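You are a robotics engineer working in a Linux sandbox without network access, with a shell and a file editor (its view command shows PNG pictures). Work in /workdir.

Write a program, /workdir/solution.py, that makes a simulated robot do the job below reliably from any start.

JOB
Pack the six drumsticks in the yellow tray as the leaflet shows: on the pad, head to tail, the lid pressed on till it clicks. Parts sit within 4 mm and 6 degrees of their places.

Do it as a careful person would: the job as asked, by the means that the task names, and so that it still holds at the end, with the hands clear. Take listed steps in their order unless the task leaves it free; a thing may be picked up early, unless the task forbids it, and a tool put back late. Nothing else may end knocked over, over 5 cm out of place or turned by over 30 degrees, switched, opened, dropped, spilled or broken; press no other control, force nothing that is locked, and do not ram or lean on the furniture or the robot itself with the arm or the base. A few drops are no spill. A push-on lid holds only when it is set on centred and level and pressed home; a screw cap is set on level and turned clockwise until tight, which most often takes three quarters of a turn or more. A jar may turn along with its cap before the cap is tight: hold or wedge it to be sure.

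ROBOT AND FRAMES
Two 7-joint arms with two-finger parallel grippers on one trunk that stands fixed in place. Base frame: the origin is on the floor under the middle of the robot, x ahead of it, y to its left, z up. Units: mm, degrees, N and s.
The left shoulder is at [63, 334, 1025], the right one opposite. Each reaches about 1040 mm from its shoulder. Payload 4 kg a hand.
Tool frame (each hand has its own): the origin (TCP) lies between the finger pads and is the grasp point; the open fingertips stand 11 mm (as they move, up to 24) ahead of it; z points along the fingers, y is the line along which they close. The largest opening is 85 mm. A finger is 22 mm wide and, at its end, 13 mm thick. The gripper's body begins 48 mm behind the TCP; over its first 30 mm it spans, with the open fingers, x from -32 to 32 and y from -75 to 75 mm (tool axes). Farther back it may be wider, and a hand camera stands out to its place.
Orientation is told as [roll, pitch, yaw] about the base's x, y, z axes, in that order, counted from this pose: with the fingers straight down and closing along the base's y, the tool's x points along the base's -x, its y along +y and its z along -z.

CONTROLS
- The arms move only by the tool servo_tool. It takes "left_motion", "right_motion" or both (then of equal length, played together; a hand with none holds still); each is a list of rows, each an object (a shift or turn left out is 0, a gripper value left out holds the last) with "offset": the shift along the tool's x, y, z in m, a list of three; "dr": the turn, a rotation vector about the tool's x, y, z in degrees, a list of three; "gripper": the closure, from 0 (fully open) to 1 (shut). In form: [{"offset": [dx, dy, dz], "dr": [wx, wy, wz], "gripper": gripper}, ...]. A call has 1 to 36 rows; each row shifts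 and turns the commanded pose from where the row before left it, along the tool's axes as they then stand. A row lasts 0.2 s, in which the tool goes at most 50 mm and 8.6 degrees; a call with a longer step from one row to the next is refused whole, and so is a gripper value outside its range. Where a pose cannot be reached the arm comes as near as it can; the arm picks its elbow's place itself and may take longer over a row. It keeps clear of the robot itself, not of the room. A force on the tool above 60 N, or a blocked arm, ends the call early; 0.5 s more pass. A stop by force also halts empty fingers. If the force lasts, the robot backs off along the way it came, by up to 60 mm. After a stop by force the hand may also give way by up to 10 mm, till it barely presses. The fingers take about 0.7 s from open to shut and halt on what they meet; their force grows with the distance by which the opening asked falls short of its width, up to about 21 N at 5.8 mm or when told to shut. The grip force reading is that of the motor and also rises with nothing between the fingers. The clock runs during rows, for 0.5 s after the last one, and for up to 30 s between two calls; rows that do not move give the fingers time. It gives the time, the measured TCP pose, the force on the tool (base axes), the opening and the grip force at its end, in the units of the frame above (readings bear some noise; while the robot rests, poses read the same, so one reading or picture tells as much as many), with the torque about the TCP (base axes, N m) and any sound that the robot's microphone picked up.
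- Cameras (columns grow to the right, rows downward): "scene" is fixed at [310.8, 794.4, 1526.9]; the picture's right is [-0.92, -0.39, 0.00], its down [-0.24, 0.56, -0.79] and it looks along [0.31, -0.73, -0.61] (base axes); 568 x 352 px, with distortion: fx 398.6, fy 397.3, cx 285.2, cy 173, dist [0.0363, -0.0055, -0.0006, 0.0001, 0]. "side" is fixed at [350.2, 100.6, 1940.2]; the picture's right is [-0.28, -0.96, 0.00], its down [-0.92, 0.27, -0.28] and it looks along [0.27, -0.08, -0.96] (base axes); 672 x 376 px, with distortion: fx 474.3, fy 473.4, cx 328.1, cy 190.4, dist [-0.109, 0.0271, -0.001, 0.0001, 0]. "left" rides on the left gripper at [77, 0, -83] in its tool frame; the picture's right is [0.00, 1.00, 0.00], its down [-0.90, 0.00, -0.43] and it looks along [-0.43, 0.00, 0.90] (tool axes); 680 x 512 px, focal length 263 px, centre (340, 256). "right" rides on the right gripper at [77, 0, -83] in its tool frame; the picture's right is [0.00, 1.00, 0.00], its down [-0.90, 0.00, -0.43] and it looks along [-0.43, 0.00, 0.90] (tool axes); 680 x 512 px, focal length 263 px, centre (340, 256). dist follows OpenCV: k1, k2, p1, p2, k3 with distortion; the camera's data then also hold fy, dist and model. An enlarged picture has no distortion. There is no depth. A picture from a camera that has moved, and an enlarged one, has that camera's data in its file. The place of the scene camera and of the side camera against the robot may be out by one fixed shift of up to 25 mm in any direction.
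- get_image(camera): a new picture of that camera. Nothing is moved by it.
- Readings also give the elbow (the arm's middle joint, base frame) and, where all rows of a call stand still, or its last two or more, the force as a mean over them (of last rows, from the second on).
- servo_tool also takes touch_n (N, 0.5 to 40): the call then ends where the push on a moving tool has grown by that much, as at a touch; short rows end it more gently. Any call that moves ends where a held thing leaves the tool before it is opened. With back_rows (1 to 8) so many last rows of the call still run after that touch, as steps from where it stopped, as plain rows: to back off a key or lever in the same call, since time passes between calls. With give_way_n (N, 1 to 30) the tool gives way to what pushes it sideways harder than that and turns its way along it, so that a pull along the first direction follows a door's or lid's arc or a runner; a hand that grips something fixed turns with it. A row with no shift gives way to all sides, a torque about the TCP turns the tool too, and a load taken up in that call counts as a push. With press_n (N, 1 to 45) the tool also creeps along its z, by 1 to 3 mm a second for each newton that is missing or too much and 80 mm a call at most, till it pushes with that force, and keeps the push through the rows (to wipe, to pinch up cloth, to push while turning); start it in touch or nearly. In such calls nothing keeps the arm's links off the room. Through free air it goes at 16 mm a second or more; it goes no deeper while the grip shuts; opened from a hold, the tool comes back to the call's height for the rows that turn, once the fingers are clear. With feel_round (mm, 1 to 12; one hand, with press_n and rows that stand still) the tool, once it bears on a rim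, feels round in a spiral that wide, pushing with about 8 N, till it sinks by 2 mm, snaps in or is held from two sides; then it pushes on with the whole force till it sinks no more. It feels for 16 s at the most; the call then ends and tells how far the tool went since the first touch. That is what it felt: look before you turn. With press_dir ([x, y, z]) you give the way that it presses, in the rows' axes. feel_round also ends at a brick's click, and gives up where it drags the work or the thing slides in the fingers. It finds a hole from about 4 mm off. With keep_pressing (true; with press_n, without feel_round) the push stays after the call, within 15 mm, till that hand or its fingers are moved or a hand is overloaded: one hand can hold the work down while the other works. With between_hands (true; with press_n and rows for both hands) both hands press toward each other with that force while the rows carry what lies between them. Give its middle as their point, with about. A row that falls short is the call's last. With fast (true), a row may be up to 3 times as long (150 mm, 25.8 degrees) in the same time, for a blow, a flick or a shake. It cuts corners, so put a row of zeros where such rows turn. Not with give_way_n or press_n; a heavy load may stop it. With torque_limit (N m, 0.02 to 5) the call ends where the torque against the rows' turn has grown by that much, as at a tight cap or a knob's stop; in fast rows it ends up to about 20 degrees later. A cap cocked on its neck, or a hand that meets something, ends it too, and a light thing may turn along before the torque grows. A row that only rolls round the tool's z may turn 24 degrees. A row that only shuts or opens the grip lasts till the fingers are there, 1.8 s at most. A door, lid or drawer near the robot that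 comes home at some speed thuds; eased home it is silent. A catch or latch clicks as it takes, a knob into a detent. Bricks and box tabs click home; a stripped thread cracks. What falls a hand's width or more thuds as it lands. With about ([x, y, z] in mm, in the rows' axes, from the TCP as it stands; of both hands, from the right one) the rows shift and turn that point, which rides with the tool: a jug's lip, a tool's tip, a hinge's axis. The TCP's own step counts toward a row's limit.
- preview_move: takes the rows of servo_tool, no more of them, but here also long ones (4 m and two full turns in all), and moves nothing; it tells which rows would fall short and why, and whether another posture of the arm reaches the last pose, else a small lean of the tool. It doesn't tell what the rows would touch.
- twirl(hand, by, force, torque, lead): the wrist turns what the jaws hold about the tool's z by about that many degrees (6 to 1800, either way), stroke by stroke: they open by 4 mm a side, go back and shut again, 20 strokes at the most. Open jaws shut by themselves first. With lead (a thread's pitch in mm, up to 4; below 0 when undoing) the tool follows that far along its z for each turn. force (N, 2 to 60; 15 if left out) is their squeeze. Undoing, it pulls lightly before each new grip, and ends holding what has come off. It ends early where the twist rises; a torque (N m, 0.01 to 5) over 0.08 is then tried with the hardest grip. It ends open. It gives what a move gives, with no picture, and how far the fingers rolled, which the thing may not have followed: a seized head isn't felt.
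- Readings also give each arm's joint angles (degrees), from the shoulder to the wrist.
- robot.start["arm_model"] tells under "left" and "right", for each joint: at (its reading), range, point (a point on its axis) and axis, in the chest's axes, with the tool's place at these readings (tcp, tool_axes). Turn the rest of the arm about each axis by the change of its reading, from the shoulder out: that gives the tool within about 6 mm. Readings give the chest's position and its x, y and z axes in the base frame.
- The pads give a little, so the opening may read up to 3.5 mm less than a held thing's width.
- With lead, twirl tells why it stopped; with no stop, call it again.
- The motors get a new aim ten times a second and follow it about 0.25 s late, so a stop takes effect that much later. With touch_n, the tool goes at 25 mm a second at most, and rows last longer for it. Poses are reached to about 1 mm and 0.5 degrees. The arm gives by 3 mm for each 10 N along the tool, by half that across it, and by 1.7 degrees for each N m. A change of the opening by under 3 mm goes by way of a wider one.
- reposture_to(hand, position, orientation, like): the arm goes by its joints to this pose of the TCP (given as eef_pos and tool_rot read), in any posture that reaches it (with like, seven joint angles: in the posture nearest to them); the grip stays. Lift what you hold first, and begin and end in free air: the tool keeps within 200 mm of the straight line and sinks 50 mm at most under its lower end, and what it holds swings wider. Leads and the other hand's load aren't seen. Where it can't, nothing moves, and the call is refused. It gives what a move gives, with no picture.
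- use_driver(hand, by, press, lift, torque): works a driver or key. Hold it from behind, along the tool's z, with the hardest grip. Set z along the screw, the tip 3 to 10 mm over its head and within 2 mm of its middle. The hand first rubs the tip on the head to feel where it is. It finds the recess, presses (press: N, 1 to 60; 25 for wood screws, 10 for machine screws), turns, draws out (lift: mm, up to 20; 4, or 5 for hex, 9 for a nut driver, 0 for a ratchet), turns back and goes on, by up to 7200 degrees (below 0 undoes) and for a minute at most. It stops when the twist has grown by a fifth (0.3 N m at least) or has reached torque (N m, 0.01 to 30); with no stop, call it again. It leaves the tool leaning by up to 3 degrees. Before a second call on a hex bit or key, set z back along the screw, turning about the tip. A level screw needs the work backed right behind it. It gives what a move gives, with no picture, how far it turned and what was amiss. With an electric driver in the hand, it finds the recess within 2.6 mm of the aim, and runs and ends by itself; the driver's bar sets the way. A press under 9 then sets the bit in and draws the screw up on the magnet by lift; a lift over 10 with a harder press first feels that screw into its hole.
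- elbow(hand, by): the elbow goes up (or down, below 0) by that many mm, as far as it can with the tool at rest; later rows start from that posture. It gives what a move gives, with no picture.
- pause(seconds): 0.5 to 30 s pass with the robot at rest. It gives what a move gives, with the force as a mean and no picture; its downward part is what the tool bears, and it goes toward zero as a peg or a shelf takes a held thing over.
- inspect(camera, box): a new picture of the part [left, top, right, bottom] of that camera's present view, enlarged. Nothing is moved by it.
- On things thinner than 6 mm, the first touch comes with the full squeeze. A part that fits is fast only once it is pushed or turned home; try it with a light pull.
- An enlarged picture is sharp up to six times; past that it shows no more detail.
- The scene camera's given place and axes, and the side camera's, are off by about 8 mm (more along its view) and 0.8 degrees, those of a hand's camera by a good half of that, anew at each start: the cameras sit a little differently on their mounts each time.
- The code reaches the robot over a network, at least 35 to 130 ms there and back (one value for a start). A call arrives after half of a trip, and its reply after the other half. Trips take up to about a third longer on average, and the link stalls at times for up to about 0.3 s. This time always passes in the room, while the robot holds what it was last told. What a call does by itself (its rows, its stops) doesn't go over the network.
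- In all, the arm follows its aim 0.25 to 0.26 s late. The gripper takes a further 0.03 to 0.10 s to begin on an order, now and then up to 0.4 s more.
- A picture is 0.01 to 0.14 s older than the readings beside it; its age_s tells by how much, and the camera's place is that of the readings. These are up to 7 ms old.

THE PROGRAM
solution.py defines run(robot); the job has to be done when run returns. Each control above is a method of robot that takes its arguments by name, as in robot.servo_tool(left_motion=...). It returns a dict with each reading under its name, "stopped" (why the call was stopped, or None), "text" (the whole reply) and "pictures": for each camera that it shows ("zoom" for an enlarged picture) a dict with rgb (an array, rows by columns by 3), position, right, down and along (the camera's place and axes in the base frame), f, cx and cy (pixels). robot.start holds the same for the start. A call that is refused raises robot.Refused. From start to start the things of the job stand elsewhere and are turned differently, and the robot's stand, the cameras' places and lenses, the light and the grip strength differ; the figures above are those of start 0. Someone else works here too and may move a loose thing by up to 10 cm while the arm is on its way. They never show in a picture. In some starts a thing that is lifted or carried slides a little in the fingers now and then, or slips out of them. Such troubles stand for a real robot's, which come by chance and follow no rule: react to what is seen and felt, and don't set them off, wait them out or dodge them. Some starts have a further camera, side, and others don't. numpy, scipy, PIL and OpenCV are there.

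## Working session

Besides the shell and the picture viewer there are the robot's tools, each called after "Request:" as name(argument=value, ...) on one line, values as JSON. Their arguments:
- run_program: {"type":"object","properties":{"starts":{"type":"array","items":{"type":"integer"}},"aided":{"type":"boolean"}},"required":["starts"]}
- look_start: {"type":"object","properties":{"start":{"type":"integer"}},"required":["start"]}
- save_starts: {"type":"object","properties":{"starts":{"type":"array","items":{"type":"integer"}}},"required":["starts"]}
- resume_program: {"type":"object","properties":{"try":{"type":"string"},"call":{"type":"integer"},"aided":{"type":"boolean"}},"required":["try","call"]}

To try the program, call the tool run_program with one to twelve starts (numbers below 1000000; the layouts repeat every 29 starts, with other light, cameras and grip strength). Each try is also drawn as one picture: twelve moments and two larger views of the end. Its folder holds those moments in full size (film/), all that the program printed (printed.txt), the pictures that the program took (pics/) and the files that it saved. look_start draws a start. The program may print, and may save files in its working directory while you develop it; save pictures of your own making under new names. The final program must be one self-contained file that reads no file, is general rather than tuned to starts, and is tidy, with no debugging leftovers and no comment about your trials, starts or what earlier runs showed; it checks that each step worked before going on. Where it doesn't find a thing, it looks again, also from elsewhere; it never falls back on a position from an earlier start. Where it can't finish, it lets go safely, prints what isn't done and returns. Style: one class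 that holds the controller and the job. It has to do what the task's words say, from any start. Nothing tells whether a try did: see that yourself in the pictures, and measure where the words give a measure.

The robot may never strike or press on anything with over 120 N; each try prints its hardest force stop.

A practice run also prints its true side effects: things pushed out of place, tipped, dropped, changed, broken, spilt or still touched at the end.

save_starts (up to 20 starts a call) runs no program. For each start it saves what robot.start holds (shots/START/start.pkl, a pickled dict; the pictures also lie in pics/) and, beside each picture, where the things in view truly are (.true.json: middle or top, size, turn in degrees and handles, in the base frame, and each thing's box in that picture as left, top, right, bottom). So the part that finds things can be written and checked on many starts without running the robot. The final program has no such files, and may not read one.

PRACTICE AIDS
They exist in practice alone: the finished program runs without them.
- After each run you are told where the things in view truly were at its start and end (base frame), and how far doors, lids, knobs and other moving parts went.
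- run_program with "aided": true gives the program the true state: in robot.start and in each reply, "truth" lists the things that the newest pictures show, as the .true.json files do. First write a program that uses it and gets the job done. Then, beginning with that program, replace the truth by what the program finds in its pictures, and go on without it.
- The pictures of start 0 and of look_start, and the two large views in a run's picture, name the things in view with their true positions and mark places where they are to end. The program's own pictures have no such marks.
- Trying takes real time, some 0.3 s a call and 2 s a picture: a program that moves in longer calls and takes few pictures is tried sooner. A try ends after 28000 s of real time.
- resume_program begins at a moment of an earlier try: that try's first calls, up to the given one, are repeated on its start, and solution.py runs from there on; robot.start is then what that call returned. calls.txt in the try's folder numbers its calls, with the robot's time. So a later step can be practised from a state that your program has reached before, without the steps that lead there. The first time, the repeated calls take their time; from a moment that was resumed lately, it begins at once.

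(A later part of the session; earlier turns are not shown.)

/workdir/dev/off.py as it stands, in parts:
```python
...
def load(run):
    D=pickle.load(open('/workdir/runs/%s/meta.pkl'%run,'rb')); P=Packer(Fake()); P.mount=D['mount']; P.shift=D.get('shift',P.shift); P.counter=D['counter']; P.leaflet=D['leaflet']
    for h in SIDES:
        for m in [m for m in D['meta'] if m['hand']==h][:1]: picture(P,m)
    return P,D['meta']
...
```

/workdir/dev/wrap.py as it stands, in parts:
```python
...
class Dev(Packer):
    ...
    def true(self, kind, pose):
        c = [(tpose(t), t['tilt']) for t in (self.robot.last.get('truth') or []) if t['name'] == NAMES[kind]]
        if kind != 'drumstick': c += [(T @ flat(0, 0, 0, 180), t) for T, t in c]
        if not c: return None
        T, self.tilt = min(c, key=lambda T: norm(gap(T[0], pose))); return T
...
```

```bash
cd /workdir && sed -n 830,1150p dev/sol.py
```

```text
    def seek(self, hand, kind, point):
        """Looks for a part that fell or went missing near this point."""
        pictures = list(self.views(hand, flat(*point[:2], self.counter, 0), (170, 170, 30)))
        self.take_stock(kind, pictures, FALLEN_HEIGHTS)

    def survey(self, kind):
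        """Looks over the whole counter for the tray and the loose parts of one kind."""
        pictures = self.sweep()
        for fit in self.find('tray', pictures, [self.counter]):
            if not near(fit.pose, self.tray, 5):
                self.tray = self.standing(fit.pose)
        self.take_stock(kind, pictures, heights=(4, 24))

    def get_bearings(self):
        """Finds the tray and the leaflet, calibrates both cameras and finds the parts."""
        for _ in range(3):
            pictures = self.sweep()
            trays = [fit for picture in pictures for fit in self.find('tray', [picture], COUNTER_HEIGHTS)]
            if not trays:
                continue
            tray = max(trays, key=lambda fit: fit.support * fit.in_view).pose
            self.tray, self.counter = flat(*tray[:3, 3], heading(tray[:, 0])), tray[2, 3]
            if not self.find_leaflet(pictures):
                continue
            seen = {}
            for hand in ('right', 'left'):
                if self.calibrate(hand) or self.calibrate(hand):
                    seen[hand] = self.tray[:3, 3]
            if len(seen) == 2:
                apart = seen['left'] - seen['right']
                self.shift['right'] = apart if norm(apart) < 4 else apart * UP
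                self.find_leaflet(pictures)
                for kind in PARTS:
                    self.take_stock(kind, pictures)
                self.examined = [self.upright(pose) for pose in self.loose['drumstick']]
                return True
        return False

    def refind(self, kind, pose, picture):
        """Measures a loose part anew and puts the list right; None if it isn't there."""
        self.loose[kind] = others = [other for other in self.loose[kind] if other is not pose]
        fit = self.locate(kind, pose, [picture])
        if self.sure(fit, 0.6, in_view=0.35) and not self.among(fit.pose, others + self.places(kind), 20):
            others.append(fit.pose)
            return fit.pose
        self.take_stock(kind, [picture])
        self.lost_at = pose[:3, 3]
        return None

    def examine(self, hand, pose):
        """Views a drumstick from above and from both sides to tell how it lies rolled."""
        sides = (self.laid_flat(pose) @ frame((0, y, 0)) for y in (120, 0, -120))
        pictures = [picture for side in sides for picture in self.views(hand, side, (150, 290, 36), 1)]
        fits = (self.fit('drumstick', self.rolled(pose, angle), pictures, ROLLED) for angle in ROLLS)
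        best = max(fits, key=lambda fit: fit.support)
        self.loose['drumstick'] = [other for other in self.loose['drumstick'] if other is not pose]
        if self.sure(best) or best.in_view < 0.45:
            self.examined.append(best.pose if self.sure(best) else pose)
            self.loose['drumstick'].append(self.examined[-1])
        else:
            self.take_stock('drumstick', pictures, FALLEN_HEIGHTS)

    def examine_moved(self, hand):
        for _ in STEPS:
            doubtful = [pose for pose in self.loose['drumstick']
                        if not any(near(pose, other, 8, 12) for other in self.examined)]
            if doubtful:
                self.examine(hand, doubtful[0])

    def review(self, hand):
        """Looks into the tray and notes which of the parts put there sit in their places."""
        indices = [index for index in range(min(self.begun, len(STEPS) - 1)) if index or self.begun == 1]
        pictures, fits = [], {}
        for picture in self.views(hand, self.tray, TRAY):
            before = self.tray
            if not self.track_tray(picture):
                continue
            pictures = pictures + [picture] if near(before, self.tray, 2) else [picture]
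            fits = {index: self.locate(STEPS[index].kind, self.tray @ STEPS[index].place, pictures)
                    for index in indices}
            if all(self.in_place(index, fit) for index, fit in fits.items()):
                break
        self.packed -= set(fits)
        self.packed |= {index for index, fit in fits.items() if self.in_place(index, fit)}
        for index, fit in fits.items():
            kind = STEPS[index].kind
            if self.sure(fit, 0.5 if index in self.packed else 0.65):
                self.loose[kind] = [pose for pose in self.loose[kind] if not self.among(pose, [fit.pose], 20)]
                if not self.among(fit.pose, self.places(kind), 15):
                    self.loose[kind].append(fit.pose)
        return bool(pictures)

    def in_place(self, index, fit):
        kind, place = STEPS[index].kind, self.tray @ STEPS[index].place
        return (self.sure(fit, 0.5) and near(place, fit.pose, *PARTS[kind].tolerance)
                and (kind != 'pad' or self.jut(fit.pose, place).max() < PLAY - 0.4))

    # ---------------------------------------------------------------------------- planning

    def open_steps(self, kind):
        return [index for index, step in enumerate(STEPS) if step.kind == kind and index not in self.packed]

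    def things(self, but=None):
        """The kinds and poses of the tray and of all parts but one."""
        return [('tray', self.tray), *(('drumstick', pose) for pose in self.places('drumstick')),
                *((kind, pose) for kind in PARTS for pose in self.loose[kind] if pose is not but)]

    def relief(self, things):
        """A function that gives the height of these things, or of the counter, at points."""
        def cells(points):
            return tuple(np.moveaxis((points[..., :2] / 2 + (0, 450)).clip(0, 899).astype(int), -1, 0))

        points = np.vstack([moved(pose, SURFACES[kind]) for kind, pose in things])
        heights = np.full((900, 900), self.counter)
        np.maximum.at(heights, cells(points), points[:, 2])
        heights = cv2.dilate(heights, np.ones((3, 3)))
        return lambda points: heights[cells(points)]

    def surroundings(self, kind, pose):
        """The relief of what lies round a part and of the ground under a drumstick."""
        ground = [('ground', self.laid_flat(pose))] if kind == 'drumstick' and self.lies_flat(pose) else []
        return self.relief(self.things(but=pose) + ground)

    def overlaps(self, kind, pose, relief, share=0.1):
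        """Whether, seen from above, more than this share of a part lies over the relief's things."""
        return (relief(moved(pose, SURFACES[kind])) > self.counter).mean() > share

    def over_tray(self, kind, pose):
        return self.overlaps(kind, pose, self.relief([('tray', self.tray)]), 0.05)

    @staticmethod
    def headroom(tools, opening, relief, sweep=0):
        """How much higher the tool must be for its fingers to clear the relief, also if each
        closes by a further sweep."""
        finger = np.vstack([box((-9, -3, 3, 9), np.arange(1 - sweep, 10, 4), (0, -10, -20)), (0, 38, -50)])
        finger += (0, opening / 2, fingertip(opening))
        points = moved(tools, np.vstack([finger, finger * (1, -1, 1)]))
        return (relief(points) - points[..., 2]).max(-1).clip(0)

    def wall_room(self, kind, tools):
        """How much higher the tool must be for its fingers not to pinch the tray's wall."""
        return self.headroom(tools, PARTS[kind].width, self.relief([('tray', self.tray)]), sweep=8)

    @staticmethod
    def grasps(kind):
        """The tool's poses in a part's frame that hold it, and what each costs."""
        part = PARTS[kind]
        choices = [(*hold, flip, pitch, roll) for hold in part.holds
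                   for flip, pitch, roll in box((0, 180), part.pitches, part.rolls)]
        holds, (flip, pitch, roll) = np.array(choices)[:, :3], np.array(choices)[:, 3:].T
        axes = pointing(flip, np.c_[roll, pitch])
        uphill = np.clip(20 * axes[:, 2, :1], -6, 6) * axes[..., 0]
        positions = holds + uphill - (fingertip(part.width) - part.bite) * axes[..., 2]
        costs = norm(holds - part.holds[0], axis=1) / 2
        if kind == 'drumstick':
            # The camera sees it best from over its head, unless the head then hides the knob.
            costs += np.where(flip, 4, 3 * np.maximum(-pitch - 10, 0))
        return frame(positions, axes), costs

    def options(self, kind, pose, targets, extra=0):
        """The best ways in which one hand can carry a part from this pose to one of the targets."""
        grasps, costs = self.grasps(kind)
        jobs = []
        for hand, target, way in product(SIDES, targets, (0,) if kind == 'drumstick' else (0, 180)):
            target = target @ flat(0, 0, 0, way)
            stops = np.array([raised(end, height) @ grasps for end in (pose, target) for height in (0, LIFT)])
            pitch, roll = np.moveaxis(slopes(stops), -1, 0)
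            totals = (costs + extra + (np.abs(pitch) + np.abs(roll) + 0.15 * roll ** 2).mean(0)
                      + self.effort(hand, stops).max(0) + 4 * (hand in self.parked))
            jobs += [new_job(kind, hand, pose, grasps[best], target, totals[best])
                     for best in np.argsort(totals)[:4] if np.isfinite(totals[best])]
        return jobs

    def least_cost(self, kind, pose, target):
        return min([job.cost for job in self.options(kind, pose, [target])], default=np.inf)

    def jobs(self, kind, pose, targets, shape=None):
        """The options for a part, counting what lies beside it and the grasps that failed before.
        With a shape, the part is handled as if that were its pose, and keeps its tilt against it."""
        shape = pose if shape is None else shape
        part, tools, tilt = PARTS[kind], shape @ self.grasps(kind)[0], inv(shape) @ pose
        relief, wall = self.surroundings(kind, pose), self.wall_room(kind, tools)
        lift = np.max([wall, *(self.headroom(tools, gape, relief) for gape in (part.width, part.opening))], axis=0)
        extra = np.where(wall > part.spare + 3, np.inf, 2 * lift + 100 * (lift > part.spare + 1))
        for miss in self.misses[-3:]:
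            apart = norm(tools[:, :3, 3] - miss[:3, 3], axis=1)
            extra += 60 * (apart < 40 if kind == 'pad' else (apart < 12) & (tools[:, :3, 2] @ miss[:3, 2] > 0.99))
        return [changed(job, pose=pose, grasp=inv(tilt) @ job.grasp, target=job.target @ tilt)
                for job in self.options(kind, shape, targets, extra)]

    def lies_flat(self, pose):
        upright = self.upright(pose)
        return abs(slopes(upright)[0]) < 5 and upright[2, 3] < self.counter + TRAY_FLOOR + 5

    def free_rests(self, kind, pose=None):
        """The places outside the tray where a part can be put down, with room to take it again."""
        rests, margins = list(self.rests[kind]), [0]
        if kind == 'drumstick':
            if pose is not None and self.lies_flat(pose):
                rests.append(self.laid_flat(pose))
            rests, margins = rests + [rest @ flat(0, 0, 0, 180) for rest in rests], [-28, 0, 28]
        relief = self.relief(self.things(but=pose))
        return [rest for rest in rests if (pose is None or not near(rest, pose, 15, 15))
                and not any(self.overlaps(kind, rest @ frame((0, y, 0)), relief, 0.01) for y in margins)]

    def set_aside(self, kind, pose, rests=None):
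        """The options for putting a part down at a rest: righted as far as may be, or as it lies."""
        rests = rests or self.free_rests(kind, pose)
        if kind != 'drumstick' or pose[2, 2] > 0.99:
            return self.jobs(kind, pose, rests)
        back = np.clip(self.twist(pose), -RIGHTING, RIGHTING)
        return (self.jobs(kind, pose, rests, self.rolled(pose, back))
                + [changed(job, cost=job.cost + max(4 * abs(back) - 30, 90))
                   for job in self.jobs(kind, pose, rests, self.laid_flat(pose))])

    def on_floor(self, pose):
        return flat(*pose[:2, 3], self.counter + TRAY_FLOOR, heading(pose[:, 0]))

    @staticmethod
    def jut(pose, place):
        """How far each end of the pad sticks out of a place, sideways or lengthways."""
        ends = np.outer((-1, 1), (PAD[0] / 2, 0, 0))
        return (np.abs(moved(inv(place) @ pose, ends)) - np.abs(ends))[:, :2].max(1)

    @staticmethod
    def standing_on(point, yaw, lean):
        """The tool's pose with its fingertips at this point, on either side of it."""
        return frame(point, turn((0, 0, yaw)) @ pointing(0, (0, lean))) @ frame((0, 0, -fingertip(STRADDLE)))

    def slides(self, pose, target, along=None):
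        """The options for sliding the pad: under the fingertips or, this far along it, between them."""
        jobs = []
        for hand, yaw, lean in product(SIDES, (0, 180), range(-20, 21, 5)):
            if along is None:
                way, grasp = 'under', self.standing_on(PAD[2] * UP, yaw + 90, lean)
            else:
                way, grasp = 'between', self.standing_on((along, 0, 0), yaw, lean)
            cost = abs(lean) + self.effort(hand, target @ grasp) + 4 * (hand in self.parked)
            jobs.append(new_job('pad', hand, pose, grasp, target, cost, sliding=way))
        return jobs

    def slides_home(self, pose, target):
        """The options for the pad inside the tray, where it lies too flat to be lifted: it goes
        between the fingertips where it sticks out of its recess and they have room beside it."""
        target = min((target @ flat(0, 0, 0, way) for way in (0, 180)), key=lambda end: norm(gap(pose, end)))
        out = self.jut(pose, target) > PLAY
        along = 60 * (out @ (-1, 1))
        tool = self.on_floor(pose) @ self.standing_on((along, 0, 0), 0, 0)
        between = out.any() and self.headroom(tool, STRADDLE, self.relief([('tray', self.tray)])) < 3
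        return [changed(job, place=inv(self.tray) @ target)
                for job in self.slides(pose, target, along if between else None)]

    def slides_clear(self, pose):
        """The options for drawing the pad away from what leaves the fingers no room beside it."""
        relief = self.relief(self.things(but=pose))
        ends = [frame(side * 25 * self.level(pose)[:3, 1]) @ pose for side in (1, -1)]
        end = min(ends, key=lambda end: (relief(moved(end, SURFACES['pad'])).mean(), norm((end - self.tray)[:2, 3])))
        return self.slides(pose, end)

    def routes_in(self, kind, pose, target):
        """The options for getting a part to the target: at once, or by way of a rest, as a
        drumstick must go that lies rolled or out of easy reach or must be gripped aslant."""
        rolled = kind == 'drumstick' and abs(self.twist(pose)) > 15
        jobs = [changed(job, place=inv(self.tray) @ job.target) for job in self.jobs(kind, pose, [target])
                if not rolled and abs(slopes(job.grasp)[1]) < 17]
        cost = min([job.cost for job in jobs], default=np.inf)
        if kind == 'pad' and cost > self.least_cost(kind, pose, target) + 55:
            return jobs + self.slides_clear(pose)
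        if cost > RELAY:
            for rest in self.free_rests(kind, pose):
                onward = RELAY + min(self.least_cost(kind, rest, target), 200 if rolled else np.inf)
                jobs += [changed(job, cost=job.cost + onward) for job in self.set_aside(kind, pose, [rest])]
        return jobs

    def choose(self, index):
        """The next job: clearing what is in the step's way, else the easiest for the step that
        also leaves easy parts for the steps after it."""
        step = STEPS[index]
        target, poses = self.tray @ step.place, self.loose[step.kind]
        strays = [(kind, pose) for kind in PARTS for pose in self.loose[kind] if self.over_tray(kind, pose)]
        for kind, pose in sorted(strays, key=lambda stray: -stray[1][2, 3]):
            if kind != step.kind or kind == 'lid' or kind == 'drumstick' and not self.lies_flat(pose):
                return self.best(self.set_aside(kind, pose))
            if kind == 'pad' and pose[2, 3] < self.counter + TRAY_FLOOR + 3 and norm(slopes(pose)) < 7:
                return self.best(self.slides_home(pose, target))
        slot = self.relief([(step.kind, target)])
        in_the_way = [pose for kind, pose in strays if self.overlaps(kind, pose, slot)]
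        if len(in_the_way) > 1:
            return self.best(self.set_aside(step.kind, max(in_the_way, key=lambda pose: norm(gap(pose, target)))))
        later = [self.tray @ STEPS[other].place for other in self.open_steps(step.kind) if other != index]
        table = np.reshape([min(self.least_cost(step.kind, self.level(pose), place), 2 * RELAY)
                            for pose in poses for place in later], (len(poses), len(later)))
        jobs = []
        for row, pose in enumerate(poses):
            if not in_the_way or pose is in_the_way[0]:
                others = np.delete(table, row, axis=0)
                ahead = others[linear_sum_assignment(others)].sum()
                jobs += [changed(job, cost=job.cost + ahead) for job in self.routes_in(step.kind, pose, target)]
        return self.best(jobs)

    def best(self, jobs):
        """The cheapest job that the arm can follow, if need be after easing its posture."""
        jobs = sorted((job for job in jobs if np.isfinite(job.cost)), key=lambda job: job.cost)
        for job in jobs[:6]:
            if self.rehearse(job):
                return job
        for hand in SIDES:
            self.park(hand)
        return next((job for job in jobs[:30] if self.rehearse(job)), None)

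    def rehearse(self, job):
        """Asks the arm whether it can follow the whole job from its present posture."""
        hand = job.hand
        self.make_way(hand)
        start, take, give = self.tool(hand), job.pose @ job.grasp, job.target @ job.grasp
        over = raised(take, LIFT)
        fetch = self.route(hand, start, self.roll(hand), over, None)
        carry = self.route(hand, over, self.posture(hand, over).roll, raised(give, LIFT),
                           Record(kind=job.kind, held=inv(job.grasp)))
        return self.can_follow(hand, [*fetch[::-5][::-1], take, over, *carry[::-4][::-1], give])
```

```bash
cd /workdir && sed -n 1150,1442p dev/sol.py; cat dev/t55.py
```

```text
    def reach_for(self, job, pose):
        """The tool's pose for taking a part: the job's grasp, or higher where things lie beside it."""
        part, tool = PARTS[job.kind], pose @ job.grasp
        lift = self.headroom(tool, part.width, self.surroundings(job.kind, pose))
        return raised(tool, min(max(lift, self.wall_room(job.kind, tool)), part.spare))

    def target(self, job):
        return job.target if job.place is None else self.tray @ job.place

    def aim(self, job):
        """The tool's pose for letting go: the part level in its place, or as level as the arm
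        allows, and no higher than the fingers need."""
        size, target = PARTS[job.kind].size, self.target(job)
        tilts = box(np.arange(-6, 7, 1.5), np.arange(-15, 16, 1.5), (0,))
        lifts = np.abs(np.radians(tilts[:, :2])) @ (size[1] / 2, size[0] / 2) + 0.5
        tools = target @ frame(np.outer(lifts, UP), turn(tilts)) @ inv(self.load.held)
        excess = np.maximum(self.strain(job.hand, raised(tools, CLOSE)) - 1.1, 0) * 30
        tool = tools[np.argmin(lifts + 10 * (excess + np.maximum(4 - self.room(tools), 0)))]
        drop = self.headroom(tool, self.opening(job.hand) + 2, self.relief(self.things()))
        return frame(drop * (UP + DRIFT * (job.kind == 'drumstick') * target[:3, 0])) @ tool

    def over(self, hand, tool):
        """The pose LIFT over a tool pose, leant outwards a little if the arm is too short for it."""
        outwards = np.cross(unit((tool[:3, 3] - SHOULDER * (1, SIDES[hand], 1)) * (1, 1, 0)), UP)
        poses = frame(tool[:3, 3] + LIFT * UP, turn(np.outer(np.arange(9), outwards)) @ tool[:3, :3])
        return poses[np.argmin(np.maximum(self.posture(hand, poses).span, 728))]

    # ---------------------------------------------------------------------------- handling

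    def withdraw(self, hand):
        self.glide(hand, self.over(hand, self.tool(hand)))

    def pick(self, job):
        """Takes the part and lifts it. False if it wasn't there or couldn't be gripped."""
        hand, kind, part = job.hand, job.kind, PARTS[job.kind]
        self.grip(hand, part.opening)
        if not self.travel(hand, self.over(hand, job.pose @ job.grasp)):
            self.misses.append(job.pose @ job.grasp)
            self.park(hand)
            return False
        pose = self.refind(kind, job.pose, self.look(hand))
        if pose is None or not near(pose, job.pose, 12, 10):
            return False
        tool = self.reach_for(job, pose)
        if self.glide(hand, raised(tool, 30), touch_n=5):
            self.settle(hand, tool)
        pose = self.refind(kind, pose, self.look(hand))
        leeway = (8, 4, 5.5, 7, 7, 7)
        if pose is not None and norm(gap(self.tool(hand), self.reach_for(job, pose)) / leeway) < 1:
            self.grip(hand, part.width - SQUEEZE)
            if self.fills_fingers(hand, kind):
                self.loose[kind] = [other for other in self.loose[kind] if other is not pose]
                self.load = Record(kind=kind, held=inv(self.tool(hand)) @ pose)
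                self.examined = [other for other in self.examined if not self.among(other, [pose], 20)]
                job.pose = pose
                self.note_rest(kind, pose)
            else:
                self.grip(hand, part.opening)
        if self.load is None:
            self.misses.append(tool)
        self.withdraw(hand)
        return self.load is not None

    def note_rest(self, kind, pose):
        """Keeps the place from which a part is taken, if parts can be put down there again."""
        rest = self.laid_flat(pose) if kind == 'drumstick' else self.level(pose)
        fit = self.lies_flat(pose) if kind == 'drumstick' else not self.rests[kind]
        if fit and not self.among(rest, self.rests[kind], 20):
            self.rests[kind].append(rest)

    def fills_fingers(self, hand, kind):
        return abs(self.opening(hand) - PARTS[kind].width) < SQUEEZE - 2.5

    def holding(self, hand):
        """Whether the part is still in the fingers; if not, notes where it was lost."""
        if self.load and self.opening(hand) < PARTS[self.load.kind].width - SQUEEZE + 2:
            self.grip(hand, PARTS[self.load.kind].width + 5)
            self.lost_at, self.load = (self.tool(hand) @ self.load.held)[:3, 3], None
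        return self.load is not None

    def check_load(self, job, seek=False):
        """Measures, in one picture, how the part sits in the fingers and where the tray is."""
        hand, kind = job.hand, job.kind
        if not self.holding(hand):
            return False
        picture = self.look(hand)
        fit = self.refit(kind, self.tool(hand) @ self.load.held, [picture], HELD)
        if not self.sure(fit, 0.5, in_view=0.25):
            return False
        self.load.held = inv(self.tool(hand)) @ fit.pose
        self.cover(picture, moved(fit.pose, self.outline(kind, (inv(fit.pose) @ self.camera(picture))[:3, 3])[0]))
        return job.place is None or self.track_tray(picture, seek)

    def lower(self, job):
        """Brings the part down to where it is let go, aiming anew on the way."""
        hand = job.hand
        if not self.glide(hand, raised(self.aim(job), 40), touch_n=5):
            return False
        for height in (CLOSE,) if job.kind == 'lid' else (CLOSE, 0):
            for _ in range(3):
                free = self.settle(hand, raised(self.aim(job), height), touch=3)
                if not self.check_load(job):
                    return False
                goal = raised(self.aim(job), height)
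                if not near(self.tool(hand), goal, 5, 6) or height and not free:
                    return False
                if not free or near(self.tool(hand), goal, 1.2, 1.5):
                    break
        return True

    def press(self, job):
        """Sets the lid on the tray and presses it till it clicks."""
        hand, seat = job.hand, self.aim(job)
        self.clicked = False
        self.glide(hand, raised(seat, -5), stride=2, touch_n=4)
        if not self.holding(hand) or not near(self.tool(hand), seat, 6.5):
            return False
        still = {f'{hand}_motion': [{}] * 8, 'press_dir': (-self.tool(hand)[2, :3]).tolist()}
        for force in (22, 30, 38):
            if not self.clicked:
                self.call('servo_tool', press_n=force, **still)
        self.call('servo_tool', press_n=1, **still)
        return self.clicked

    def let_go(self, hand):
        """Opens the fingers and lifts the hand; gives the pose in which the part was left."""
        pose = self.tool(hand) @ self.load.held
        self.grip(hand, self.opening(hand) + 9)
        self.load = None
        self.withdraw(hand)
        return pose

    def deliver(self, job):
        """Puts the held part in its place in the tray. False if it slipped out or doesn't go in."""
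        hand = job.hand
        for _ in range(3):
            if not self.holding(hand):
                break
            self.travel(hand, self.over(hand, self.aim(job)))
            if self.check_load(job, seek=True) and near(self.tool(hand), raised(self.aim(job), LIFT), 15, 15):
                if self.lower(job) and (job.kind != 'lid' or self.press(job)):
                    self.let_go(hand)
                    return True
                self.withdraw(hand)
        return False

    def set_down(self, job):
        """Sets what the hand still holds down at the job's target, going by touch."""
        hand = job.hand
        if self.holding(hand):
            self.travel(hand, self.over(hand, self.aim(job)))
        self.check_load(job)
        if self.holding(hand):
            tool = self.aim(job)
            if self.glide(hand, raised(tool, CLOSE), touch_n=4):
                self.glide(hand, raised(tool, -8), stride=2, touch_n=2.5)
        if self.holding(hand):
            pose = self.let_go(hand)
            if job.kind == 'drumstick':
                pose = self.rolled(self.laid_flat(pose), self.twist(pose))
            self.refind(job.kind, pose, self.look(hand))

    def put_back(self, job):
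        """Sets down a part that doesn't go in: where it came from, at a rest or, if the arm
        reaches none of these, right under the hand."""
        hand = job.hand
        if not self.holding(hand):
            return
        self.misses.append(job.pose @ job.grasp)
        below = self.level(self.tool(hand) @ self.load.held)
        below[2, 3] = self.counter
        for target in (job.pose, *self.free_rests(job.kind), below):
            back = changed(job, target=target, place=None)
            give = self.aim(back)
            way = self.route(hand, self.tool(hand), self.roll(hand), self.over(hand, give), self.load)
            if self.room(give) > 0 and self.can_follow(hand, [*way[::-2][::-1], give]):
                break
        self.set_down(back)

    def slide(self, job):
        """Sets the fingertips down by touch, beside the pad or on it, and slides it."""
        def stand(pose):
            return (pose if job.sliding == 'under' else self.on_floor(pose)) @ job.grasp

        hand = job.hand
        self.grip(hand, STRADDLE)
        if not self.travel(hand, self.over(hand, stand(job.pose))):
            self.park(hand)
            return
        picture = self.look(hand)
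        pose = self.refind('pad', job.pose, picture)
        if pose is None or not near(pose, job.pose, 6, 10) or job.place is not None and not self.track_tray(picture):
            return
        if self.settle(hand, raised(stand(pose), 9), touch=3):
            self.glide(hand, raised(stand(pose), -5), stride=1, touch_n=1.5)
        shift = self.on_floor(self.target(job)) @ inv(self.on_floor(pose))
        if job.sliding == 'under':
            self.glide(hand, shift @ self.tool(hand), stride=1, press_n=3)
        elif near(self.tool(hand), stand(pose), 6.5):
            tool = raised(self.tool(hand), fingertip(PAD[1]) - fingertip(STRADDLE) + 0.6)
            self.glide(hand, tool)
            self.grip(hand, PAD[1] - 4)
            self.glide(hand, raised(tool, 1.3))
            self.glide(hand, shift @ raised(tool, 1.3), stride=2)
            self.grip(hand, STRADDLE)
        self.withdraw(hand)
        self.loose['pad'], self.misses, self.doubts = [], [], 0
        if job.place is None:
            self.refind('pad', shift @ pose, self.look(hand))

    # ----------------------------------------------------------------------------- the job

    def missing(self, kind):
        return len(self.loose[kind]) < len(self.open_steps(kind))

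    def forget(self, kind, pose):
        """Strikes a part off the list, so that it is sought afresh."""
        self.loose[kind] = [other for other in self.loose[kind] if not self.among(other, [pose], 30)]
        self.lost_at, self.doubts = pose[:3, 3], 0

    def carry_out(self, job, index):
        """Does one job and looks at what came of it."""
        self.job, self.lost_at = job, None
        self.doubts += 1
        if job.sliding:
            self.begun = max(self.begun, 1)
            self.slide(job)
        elif self.pick(job):
            self.doubts = 0
            if job.place is None:
                self.set_down(job)
            else:
                self.begun = max(self.begun, index + 1)
                if self.deliver(job) and job.kind == 'lid':
                    self.packed.add(index)
                    return
                self.put_back(job)
        if self.doubts > 1 and self.lost_at is None:
            self.forget(job.kind, job.pose)
        if self.lost_at is not None and self.missing(job.kind):
            self.seek(job.hand, job.kind, self.lost_at)
        touched = [job.pose[:3, 3], self.tool(job.hand)[:3, 3]] + [self.lost_at] * (self.lost_at is not None)
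        covered = any(self.over_tray('lid', lid) for lid in self.loose['lid'])
        if not covered and min(norm((point - self.tray[:3, 3])[:2]) for point in touched) < 220:
            if not self.review(job.hand):
                self.survey(job.kind)
                self.review(job.hand)

    def pack(self):
        """Works through the leaflet's steps; returns what stood in the way, or None."""
        if not self.get_bearings():
            return 'the tray or the leaflet could not be measured'
        hand, searches, tries = 'right', 0, 0
        while len(self.packed) < len(STEPS):
            index = min(set(range(len(STEPS))) - self.packed)
            kind = STEPS[index].kind
            if tries == 60:
                return 'too many tries failed'
            self.examine_moved(hand)
            job = None if self.missing(kind) and searches < 2 else self.choose(index)
            if job:
                hand, searches, tries = job.hand, 0, tries + 1
                self.carry_out(job, index)
                continue
            if searches == 5:
                return f'a {kind} is missing or out of reach'
            if searches % 2:
                self.survey(kind)
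            else:
                self.review(hand)
                self.seek(hand, kind, self.tray[:3, 3])
            searches += 1
        return None

    def run(self):
        try:
            trouble = self.pack()
        except self.robot.Refused as refusal:
            trouble = f'a move was refused ({refusal})'
        if self.load:
            self.put_back(self.job)
        for hand in sorted(SIDES, key=self.opening):
            self.park(hand)
        if trouble:
            left = [STEPS[index].kind for index in range(len(STEPS)) if index not in self.packed]
            print(f'Not finished: {trouble}. Still to do: {", ".join(left)}.')
        else:
            print('Six drumsticks are packed on the pad and the lid has clicked.')


def run(robot):
    Packer(robot).run()
import glob,re,sys,numpy as np
np.set_printoptions(precision=2,suppress=True,linewidth=170)
T=[];D=[]
for f in sorted(sum([glob.glob('/workdir/runs/%s_*/log.txt'%a) for a in sys.argv[1:]],[])):
    L=open(f).read().split('\n'); idx=[i for i,l in enumerate(L) if ' truly ' in l]
    if not idx: continue
    g=lambda l:np.array([x.replace('TILT','').split()[:6 if 'review' in l else 4] for x in re.findall(r'\(([^)]*)\)',l)],float)
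    t=g(L[idx[-1]])[1:]; m=g(L[idx[-1]-1])
    if len(t)!=6: continue
    T.append(t); D.append(m[:,[1,2,5]]-t[:,[0,1,3]])
    if np.hypot(t[:,0],t[:,1]).max()>2.4: k=np.hypot(t[:,0],t[:,1]).argmax(); print(f.split('/')[3],'step',k+1,'true',t[k],'seen',m[k])
T=np.array(T);D=np.array(D); print(len(T),'mean by step x',T[...,0].mean(0),'y',T[...,1].mean(0)); print('std x',T[...,0].std(0),'y',T[...,1].std(0))
print('dist pct',np.percentile(np.hypot(T[...,0],T[...,1]),[50,90,99,100]),'yaw max',np.abs(T[...,3]).max()); print('meas err mean',D.mean((0,1)),'std',D.std((0,1)),'max',np.abs(D).max((0,1)))
```

```bash
cd /workdir/dev && sed -i 's/m=g(L\[idx\[-1\]-1\])/m=g(L[idx[-1]-1])[-6:]/' t55.py && python t55.py 032 035; cat wrap.py; awk 'length>110{print FILENAME": "FNR": "length}' sol.py
```

```text
032_start1007 step 6 true [ 2.9 -0.1  0.  -0. ] seen [ 0.84  2.5   0.2   0.2  -0.   -0.1 ]
032_start2040 step 6 true [ 0.9 -3.   0.  -0. ] seen [ 0.72  1.9  -1.5   0.2   0.1  -0.3 ]
032_start2054 step 5 true [-0.1 -2.4  0.  -0. ] seen [ 0.81 -0.3  -1.9  -0.1   0.1   1.2 ]
032_start2074 step 3 true [ 2.1 -1.3  0.  -1. ] seen [ 0.91  1.3  -0.9   1.   -0.   -0.2 ]
032_start2091 step 4 true [-2.1 -1.8  0.  -1. ] seen [ 0.84 -2.1  -1.6   0.6   0.   -0.9 ]
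032_start2109 step 6 true [ 0.3 -2.9  0.   1. ] seen [ 0.77  1.4  -2.2   0.2   0.1   0.1 ]
035_start1003 step 5 true [-0.3  2.9  0.  -1. ] seen [ 0.89 -0.3   1.9   0.3  -0.   -0.7 ]
035_start1005 step 2 true [ 2.2 -1.3  0.   0. ] seen [ 0.83  1.9  -0.3   0.7   0.    0.2 ]
035_start2033 step 5 true [ 0.9 -2.8  0.  -0. ] seen [ 0.9 -0.  -2.8  0.   0.1  1. ]
035_start2054 step 3 true [3.  0.5 0.  0. ] seen [ 0.86  2.4   0.9   0.3  -0.    0.3 ]
035_start2109 step 4 true [ 0.8  3.7  0.  -1. ] seen [ 0.82  0.    2.6   0.6  -0.1  -0.8 ]
16 mean by step x [0.8  0.71 1.42 0.01 0.17 0.54] y [-0.29 -0.42  0.06 -0.03 -0.11 -0.43]
std x [0.92 0.99 0.73 0.85 0.79 0.94] y [0.65 0.68 0.69 1.35 1.4  1.43]
dist pct [1.14 2.76 3.16 3.79] yaw max 2.0
meas err mean [-0.09 -0.1   0.17] std [0.53 0.55 0.46] max [1.3 1.5 1.4]


# ===== development wrapper =====
import pickle, time
np.set_printoptions(suppress=True, precision=1, linewidth=200)
INJECT = 0
FOOL = 0
MAXINJ = {'pad': 0, 'drumstick': 3, 'lid': 3}; RATE = {'pad': 1, 'drumstick': 1, 'lid': 3}
def tpose(t):
    if t['tilt'] == 31 and 'drum' in t['name']: return frame(t['centre'], turn((0, 0, t['yaw'])) @ turn((31, 0, 0))) @ frame((0, 0, -18))
    return flat(t['centre'][0], t['centre'][1], t['centre'][2] - t['size'][2] / 2, t['yaw'])
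NAMES = {'tray': 'yellow meat tray', 'pad': 'white soaker pad', 'lid': 'clear pack lid', 'drumstick': 'chicken drumstick'}
class Spy:
    def __init__(s, r): s._r = r; s.last = None
    def __getattr__(s, n): return getattr(s._r, n)
    def get_image(s, **k): s.last = s._r.get_image(**k); return s.last
class Dev(Packer):
    def __init__(self, robot):
        super().__init__(Spy(robot)); self.meta = []; self.t0 = time.time(); self.injected = dict.fromkeys(PARTS, 0); self.final = []; self.dice = np.random.default_rng(int(robot.start['pictures']['left']['rgb'].sum()))
    def log(self, *a): print('%5.0f' % self.state['time'], *a, flush=True)
    def look(self, hand):
        p = super().look(hand); o = self.robot.last; s = o['pictures'][hand]
        p.n = len(self.meta); p.truth = o.get('truth')
        m = {k: v for k, v in s.items() if k != 'rgb'}
        m.update(png=cv2.imencode('.jpg', s['rgb'], [cv2.IMWRITE_JPEG_QUALITY, 97, cv2.IMWRITE_JPEG_SAMPLING_FACTOR, cv2.IMWRITE_JPEG_SAMPLING_FACTOR_444])[1], hand=hand, truth=p.truth, mount=self.mount[hand], tray=self.tray, counter=self.counter,
                 state={k: v for k, v in self.state.items() if k.startswith(hand) or k == 'time'}, caller=__import__('sys')._getframe(1).f_code.co_name,
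                 load=None if self.load is None else dict(vars(self.load)))
        self.meta.append(m); return p
    def dump(self): pickle.dump(dict(meta=self.meta, shift=self.shift, mount=self.mount, leaflet=self.leaflet, counter=self.counter), open('meta.pkl', 'wb'))
    def travel(self, hand, goal):
        ok = super().travel(hand, goal)
        if not ok: self.log('TRAVEL failed', hand, goal[:3, 3], gap(self.tool(hand), goal), self.state[hand + '_joint angles'], (self.state['stopped'] or '')[:90])
        return ok
    def call(self, control, **k):
        o = super().call(control, **k)
        if control == 'reposture_to': self.log('reposture', k['hand'], o[k['hand'] + '_joint angles'])
        if o.get('heard'): self.log('HEARD', o['heard'])
        return o
    def calibrate(self, hand):
        ok = super().calibrate(hand); self.log('calib', hand, ok, gap(np.eye(4), self.mount[hand]).round(2).tolist(), self.tray[:3, 3], round(heading(self.tray[:, 0]), 1)); return ok
    def find_leaflet(self, pictures):
        ok = super().find_leaflet(pictures); L = self.leaflet
        if not ok: self.log('no leaflet')
        else:
            n, p = L[:3, 2], L[:3, 3]
            self.log('leaflet foot x %.1f slope %.3f dy %.3f' % (p[0] - (n[2] * (840 - p[2])) / n[0], -n[2] / n[0], -n[1] / n[0]))
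        return ok
    def take_stock(self, kind, pictures, *a, **k):
        super().take_stock(kind, pictures, *a, **k)
        self.log('  stock #%d' % pictures[0].n, kind, len(self.loose[kind]), 'of', len(self.open_steps(kind)), *[p[:3, 3].round() for p in self.loose[kind]])
    def true(self, kind, pose):
        c = [(tpose(t), t['tilt']) for t in (self.robot.last.get('truth') or []) if t['name'] == NAMES[kind]]
        if kind != 'drumstick': c += [(T @ flat(0, 0, 0, 180), t) for T, t in c]
        if not c: return None
        T, self.tilt = min(c, key=lambda T: norm(gap(T[0], pose))); return T
    def terr(self, kind, pose):
        T = self.true(kind, pose); return '' if T is None else 'true-err %s tilt %d' % (gap(T, pose), self.tilt)
    def choose(self, index):
        j = super().choose(index)
        if j is None: self.log('== step', index, 'NO JOB')
        else:
            y, l = yaw_and_lean(j.grasp); self.log('== step', index, j.kind, j.hand, 'at', j.pose[:3, 3].round(), 'slopes', np.round([slopes(j.pose)[0], self.twist(j.pose)]), 'flip %d lean %s cost %.0f' % (round(y), l.round(), j.cost), 'SLIDE %s %s' % (j.sliding, j.target[:3, 3].round()) if j.sliding else 'ASIDE %s' % j.target[:3, 3].round() if j.place is None else '')
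        return j
    def rehearse(self, job):
        ok = super().rehearse(job)
        if not ok: self.log('  rehearsal failed', job.hand, '%.0f' % job.cost)
        return ok
    def refit(self, kind, guess, pictures, spread, others=()):
        f = super().refit(kind, guess, pictures, spread, others); fr = __import__('sys')._getframe(1); c = fr.f_code.co_name
        if c == 'locate': c = fr.f_back.f_code.co_name
        if c == 'review': self.seen.append('(%.2f %s)' % (f.support, ' '.join('%.1f' % v for v in gap(guess, f.pose)[[0, 1, 2, 3, 5]])))
        elif c != 'take_stock' and (c != 'find' or f.support > 0.6): self.log('    #%d %s %s sup %.2f view %.2f moved %s %s' % (pictures[-1].n, c, kind, f.support, f.in_view, gap(guess, f.pose), self.terr(kind, f.pose)))
        return f
    def review(self, hand):
        self.seen = []; ok = super().review(hand); self.log('  review #%d' % (len(self.meta) - 1), sorted(self.packed), *self.seen[-max(self.begun - 1, 1):])
        T = self.true('tray', self.tray)
        if T is not None:
            self.final = ['(%s%s)' % (' '.join('%.1f' % v for v in gap(T @ s.place, self.true(s.kind, T @ s.place))[[0, 1, 2, 5]]), ' TILT %d' % self.tilt if self.tilt > 2 else '') for s in STEPS[:min(self.begun, 7)] if self.true(s.kind, T @ s.place) is not None]
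            self.log('  truly', *self.final)
        return ok
    def examine(self, hand, pose):
        self.sups = []; self.spying = True; super().examine(hand, pose); self.spying = False; out = pose
        if self.sups:
            self.true('drumstick', out); o = sorted(self.sups, key=lambda x: -x[0])
            self.log('  EXAMINE #%d' % (len(self.meta) - 1), 'was %d' % self.twist(pose), 'true', getattr(self, 'tilt', '?'), 'views', self.nviews, *['%d:%.0f' % (a, 100 * v) for v, a in o[:4]])
        return out
    spying = False
    def fit(self, kind, guess, pictures, spread):
        f = super().fit(kind, guess, pictures, spread)
        if self.spying and spread is ROLLED: self.sups.append((f.support, round(self.twist(guess)))); self.nviews = len(pictures)
        return f
    def seek(self, hand, kind, point): self.log('SEEK', kind, point.round()); super().seek(hand, kind, point)
    def pick(self, job):
        ok = super().pick(job); self.log('  pick', ok, 'w', self.opening(job.hand), self.state[job.hand + '_grip_force']); return ok
    def let_go(self, hand):
        self.log('  let go', gap(self.tray, self.tool(hand) @ self.load.held)[:3], 'J', self.state[hand + '_joint angles']); return super().let_go(hand)
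    def deliver(self, job):
        ok = super().deliver(job)
        if not ok: self.log('  PLACE failed')
        return ok
    def lower(self, job):
        ok = super().lower(job)
        if not ok: self.log('  LOWER failed')
        return ok
    def carry_out(self, job, index):
        if self.dice.random() < FOOL and job.place is not None and not job.sliding:
            a = self.dice.uniform(0, 6.28); r = self.dice.uniform(20, 70); d = np.array([np.cos(a), np.sin(a), 0]) * r
            real = self.tray; self.tray = frame(d) @ real @ flat(0, 0, 0, self.dice.uniform(-15, 15)); self.log('  FOOLED tray', gap(real, self.tray))
        super().carry_out(job, index)
    def survey(self, kind): self.log('SURVEY'); super().survey(kind)
    def follow(self, hand, poses, **k):
        if self.load and not k and self.injected[self.load.kind] < MAXINJ[self.load.kind] and __import__('sys')._getframe(1).f_code.co_name == 'travel' and self.dice.random() < INJECT * RATE[self.load.kind]:
            self.injected[self.load.kind] += 1; n = min(max(2, int(len(poses) * self.dice.random() ** 0.5) + 2), len(poses), 36)
            rows = self.rows(self.tool(hand), poses)[:n]; rows[max(n - 2, 0)]['gripper'] = 0.15
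            self.call('servo_tool', **{hand + '_motion': rows}); self.log('  INJECTED slip', self.load.kind, n, 'of', len(poses), self.tool(hand)[:3, 3].round())
            self.grip(hand, PARTS[self.load.kind].width - SQUEEZE); self.state['stopped'] = 'injected'; return False
        ok = super().follow(hand, poses, **k)
        if not ok: self.log('  STOP', self.state['stopped'][:75], self.tool(hand)[:3, 3] - poses[-1][:3, 3], self.state[hand + '_ft_force'])
        return ok
def run(robot):
    import io, contextlib, traceback
    d = Dev(robot); buf = io.StringIO()
    try:
        with contextlib.redirect_stdout(buf): d.run()
    except Exception: buf.write(traceback.format_exc())
    d.dump(); open('log.txt', 'w').write(buf.getvalue())
    L = buf.getvalue().split('\n')
    n = lambda k: sum(k in l for l in L)
    print(' '.join('%s %d' % (k, n(k)) for k in ('== step', 'left the tool', 'INJECTED', 'FOOLED', 'SLIDE', 'ASIDE', 'SEEK', 'SURVEY', 'pick False', 'failed', 'EXAMINE') if n(k)), '|', L[-2][:80], "real %.0f" % (time.time() - d.t0))
sol.py: 563: 118
sol.py: 629: 116
sol.py: 1012: 115
sol.py: 1016: 114
sol.py: 1086: 117
sol.py: 1118: 114
sol.py: 1127: 112
sol.py: 1241: 114
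sol.py: 1342: 117
```

```bash
cd /workdir && ls; ls start0/pics; python - <<'E'
import json,glob
f=sorted(glob.glob('shots/*/pics/*.true.json')+glob.glob('shots/*/*.true.json'))[:1]
print(f)
d=json.load(open(f[0])); print(json.dumps(d)[:2500])
E
grep -n "2\.6\|36\.6" dev/*.py | grep -v "^dev/sol" | head
```

```text
dev
pics
runs
shots
solution.py
start0
view
000_left.json
000_left.png
000_right.json
000_right.png
000_scene.json
000_scene.png
000_side.json
000_side.png
['shots/0/pics/000_left.true.json']
{"time_s": 0.0, "things": [{"name": "yellow meat tray", "centre": [617.0, 26.0, 855.0], "size": [242.0, 144.0, 30.0], "yaw": -38.0, "tilt": 0, "foot_top_z": [840.0, 870.0], "box": [237, 268, 368, 395]}, {"name": "white soaker pad", "centre": [554.0, 358.0, 859.0], "size": [180.0, 56.0, 3.0], "yaw": -88.0, "tilt": 0, "foot_top_z": [858.0, 861.0], "box": [434, 293, 548, 324]}, {"name": "chicken drumstick", "centre": [576.0, -207.0, 862.0], "size": [125.0, 46.0, 36.0], "yaw": 7.0, "tilt": 0, "foot_top_z": [844.0, 880.0], "box": [130, 289, 179, 348]}, {"name": "chicken drumstick", "centre": [574.0, -295.0, 862.0], "size": [125.0, 46.0, 36.0], "yaw": -12.0, "tilt": 0, "foot_top_z": [844.0, 880.0], "box": [82, 289, 120, 347]}, {"name": "chicken drumstick", "centre": [578.0, -382.0, 862.0], "size": [125.0, 46.0, 36.0], "yaw": 176.0, "tilt": 0, "foot_top_z": [844.0, 880.0], "box": [34, 288, 79, 354]}, {"name": "chicken drumstick", "centre": [710.0, -209.0, 862.0], "size": [125.0, 46.0, 36.0], "yaw": -174.0, "tilt": 0, "foot_top_z": [844.0, 880.0], "box": [160, 348, 177, 373]}, {"name": "chicken drumstick", "centre": [708.0, -297.0, 862.0], "size": [125.0, 46.0, 36.0], "yaw": 9.0, "tilt": 0, "foot_top_z": [844.0, 880.0], "box": [104, 350, 152, 397]}, {"name": "chicken drumstick",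 "centre": [709.0, -384.0, 862.0], "size": [125.0, 46.0, 36.0], "yaw": -6.0, "tilt": 0, "foot_top_z": [844.0, 880.0], "box": [62, 351, 103, 398]}, {"name": "clear pack lid", "centre": [689.0, 363.0, 867.0], "size": [250.0, 152.0, 47.0], "yaw": -88.0, "tilt": 0, "foot_top_z": [844.0, 891.0], "box": [405, 328, 556, 402]}, {"name": "steel chicken tray", "centre": [642.0, -295.0, 846.0], "size": [280.0, 280.0, 12.0], "yaw": -90.0, "tilt": 0, "foot_top_z": [840.0, 852.0], "box": [8, 278, 198, 398]}]}
dev/aided.py:61:        goal = tray @ flat((k-2.5)*36.6, -2 if k%2==0 else 2, 7, 90 if k%2==0 else -90)
dev/base.py:73:            u = np.array([340, 256]) + 262.6*d[:2]/d[2]; w = np.array([340, 256])/k
dev/reachstat.py:14:    slots=[(np.array(t['centre'][:2])+ex*(k-2.5)*36.6,t['yaw']+(90 if k%2==0 else -90)) for k in range(6)]
dev/shape2.py:8:        (-5, 17.2, 14.1, -0.4, 15.4), (5, 14.1, 11.8, 0, 13.9), (15, 11.5, 9.9, 0, 12.6),
```

View /workdir/start0/pics/000_side.png

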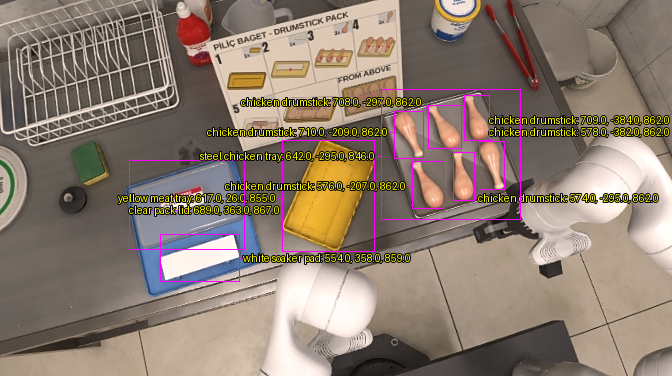

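```bash
cd /workdir && cat dev/leaf.py | head -60; ls view pics | head -60; ls runs/035_start1003 runs/035_start1003/* | head -50
```

```text
import cv2, numpy as np
im = cv2.imread('runs/005_start0/pics/005_zoom.png')[::-1, ::-1].copy()
g = cv2.GaussianBlur(cv2.cvtColor(im, cv2.COLOR_BGR2GRAY).astype(np.float32), (0,0), 0.7)
from scipy.ndimage import map_coordinates
def line(p, q, n_out):
    p, q, n_out = map(lambda a: np.array(a, float)/1.3, (p, q, n_out)); n_out *= 1.3
    pts = []
    for t in np.linspace(0, 1, 30):
        c = p + t*(q-p); s = np.arange(7, -7, -0.1)
        v = map_coordinates(g, [(c[1]+s*n_out[1]), (c[0]+s*n_out[0])], order=3)
        k = np.argmax(v < v[:10].mean()-18)
        while k+1 < len(v) and v[k+1] < v[k]: k += 1
        pts.append(c + s[k]*n_out)
    vx, vy, x, y = cv2.fitLine(np.array(pts, np.float32), cv2.DIST_L1, 0, .01, .01).ravel()
    return np.cross([x, y, 1], [x+vx, y+vy, 1])
T = line((80,146),(650,146),(0,-1)); Bm = line((100,543),(640,542),(0,1))
L = line((29,200),(48,500),(-1,0)); R = line((699,200),(689,500),(1,0))
C = [np.cross(a,b) for a,b in ((T,L),(T,R),(Bm,R),(Bm,L))]; C = np.array([c[:2]/c[2] for c in C], np.float32); print(C)
S = 6
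D = np.array([[-125,-76],[125,-76],[125,76],[-125,76]], np.float32)
H = cv2.getPerspectiveTransform(C, ((D+[135,85])*S).astype(np.float32))
o = cv2.warpPerspective(im, H, (270*S,170*S), flags=cv2.INTER_CUBIC)
o = np.clip(o*1.5,0,255).astype(np.uint8)
cv2.imwrite('view/leaf_raw.png', o)
gg = cv2.cvtColor(o, cv2.COLOR_BGR2GRAY).astype(float)
from scipy.signal import find_peaks
for y in (-60,-55,-50,-45,-40,-35,-30,-15,-5,0,5,15,30,35,40,45,50,55,60):
    v = gg[(y+85)*S-1:(y+85)*S+2].mean(0); pk,_ = find_peaks(-v, prominence=12)
    print('y', y, np.round(pk/S-135,1).tolist())
for x in (-90,-54,-18,18,54,90,-72,0,72):
    v = gg[:,(x+135)*S-1:(x+135)*S+2].mean(1); pk,_ = find_peaks(-v, prominence=12)
    print('x', x, np.round(pk/S-85,1).tolist())
for x in range(-126,127,18): cv2.line(o, ((x+135)*S,0), ((x+135)*S,170*S), (255,0,0), 1)
for y in range(-60,61,20): cv2.line(o, (0,(y+85)*S), (270*S,(y+85)*S), (255,0,0), 1)
cv2.imwrite('view/a.png', o)
pics:

view:
008_start0_leg0.png
008_start0_leg3.png
008_start0_lid.png
008_start0_pad.png
008_start4_leg0.png
008_start4_leg3.png
008_start4_lid.png
008_start4_pad.png
011_start0.png
011_start2.png
a.png
b.png
leaf_raw.png
scene0.png
scene1.png
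side0.png
side1.png
runs/035_start1003/calls.txt
runs/035_start1003/film.png
runs/035_start1003/log.txt
runs/035_start1003/meta.pkl
runs/035_start1003/printed.txt
runs/035_start1003/solution.py

runs/035_start1003:
calls.txt
film
film.png
log.txt
meta.pkl
pics
printed.txt
solution.py

runs/035_start1003/film:
00_0s.png
01_24s.png
02_49s.png
03_78s.png
04_104s.png
05_129s.png
06_153s.png
07_194s.png
08_233s.png
09_290s.png
10_345s.png
11_427s.png

runs/035_start1003/pics:
000_left.json
000_left.png
000_right.json
000_right.png
000_scene.json
000_scene.png
000_side.json
000_side.png
005_left.json
005_left.png
007_left.json
007_left.png
010_left.json
010_left.png
014_right.json
014_right.png
016_right.json
016_right.png
```

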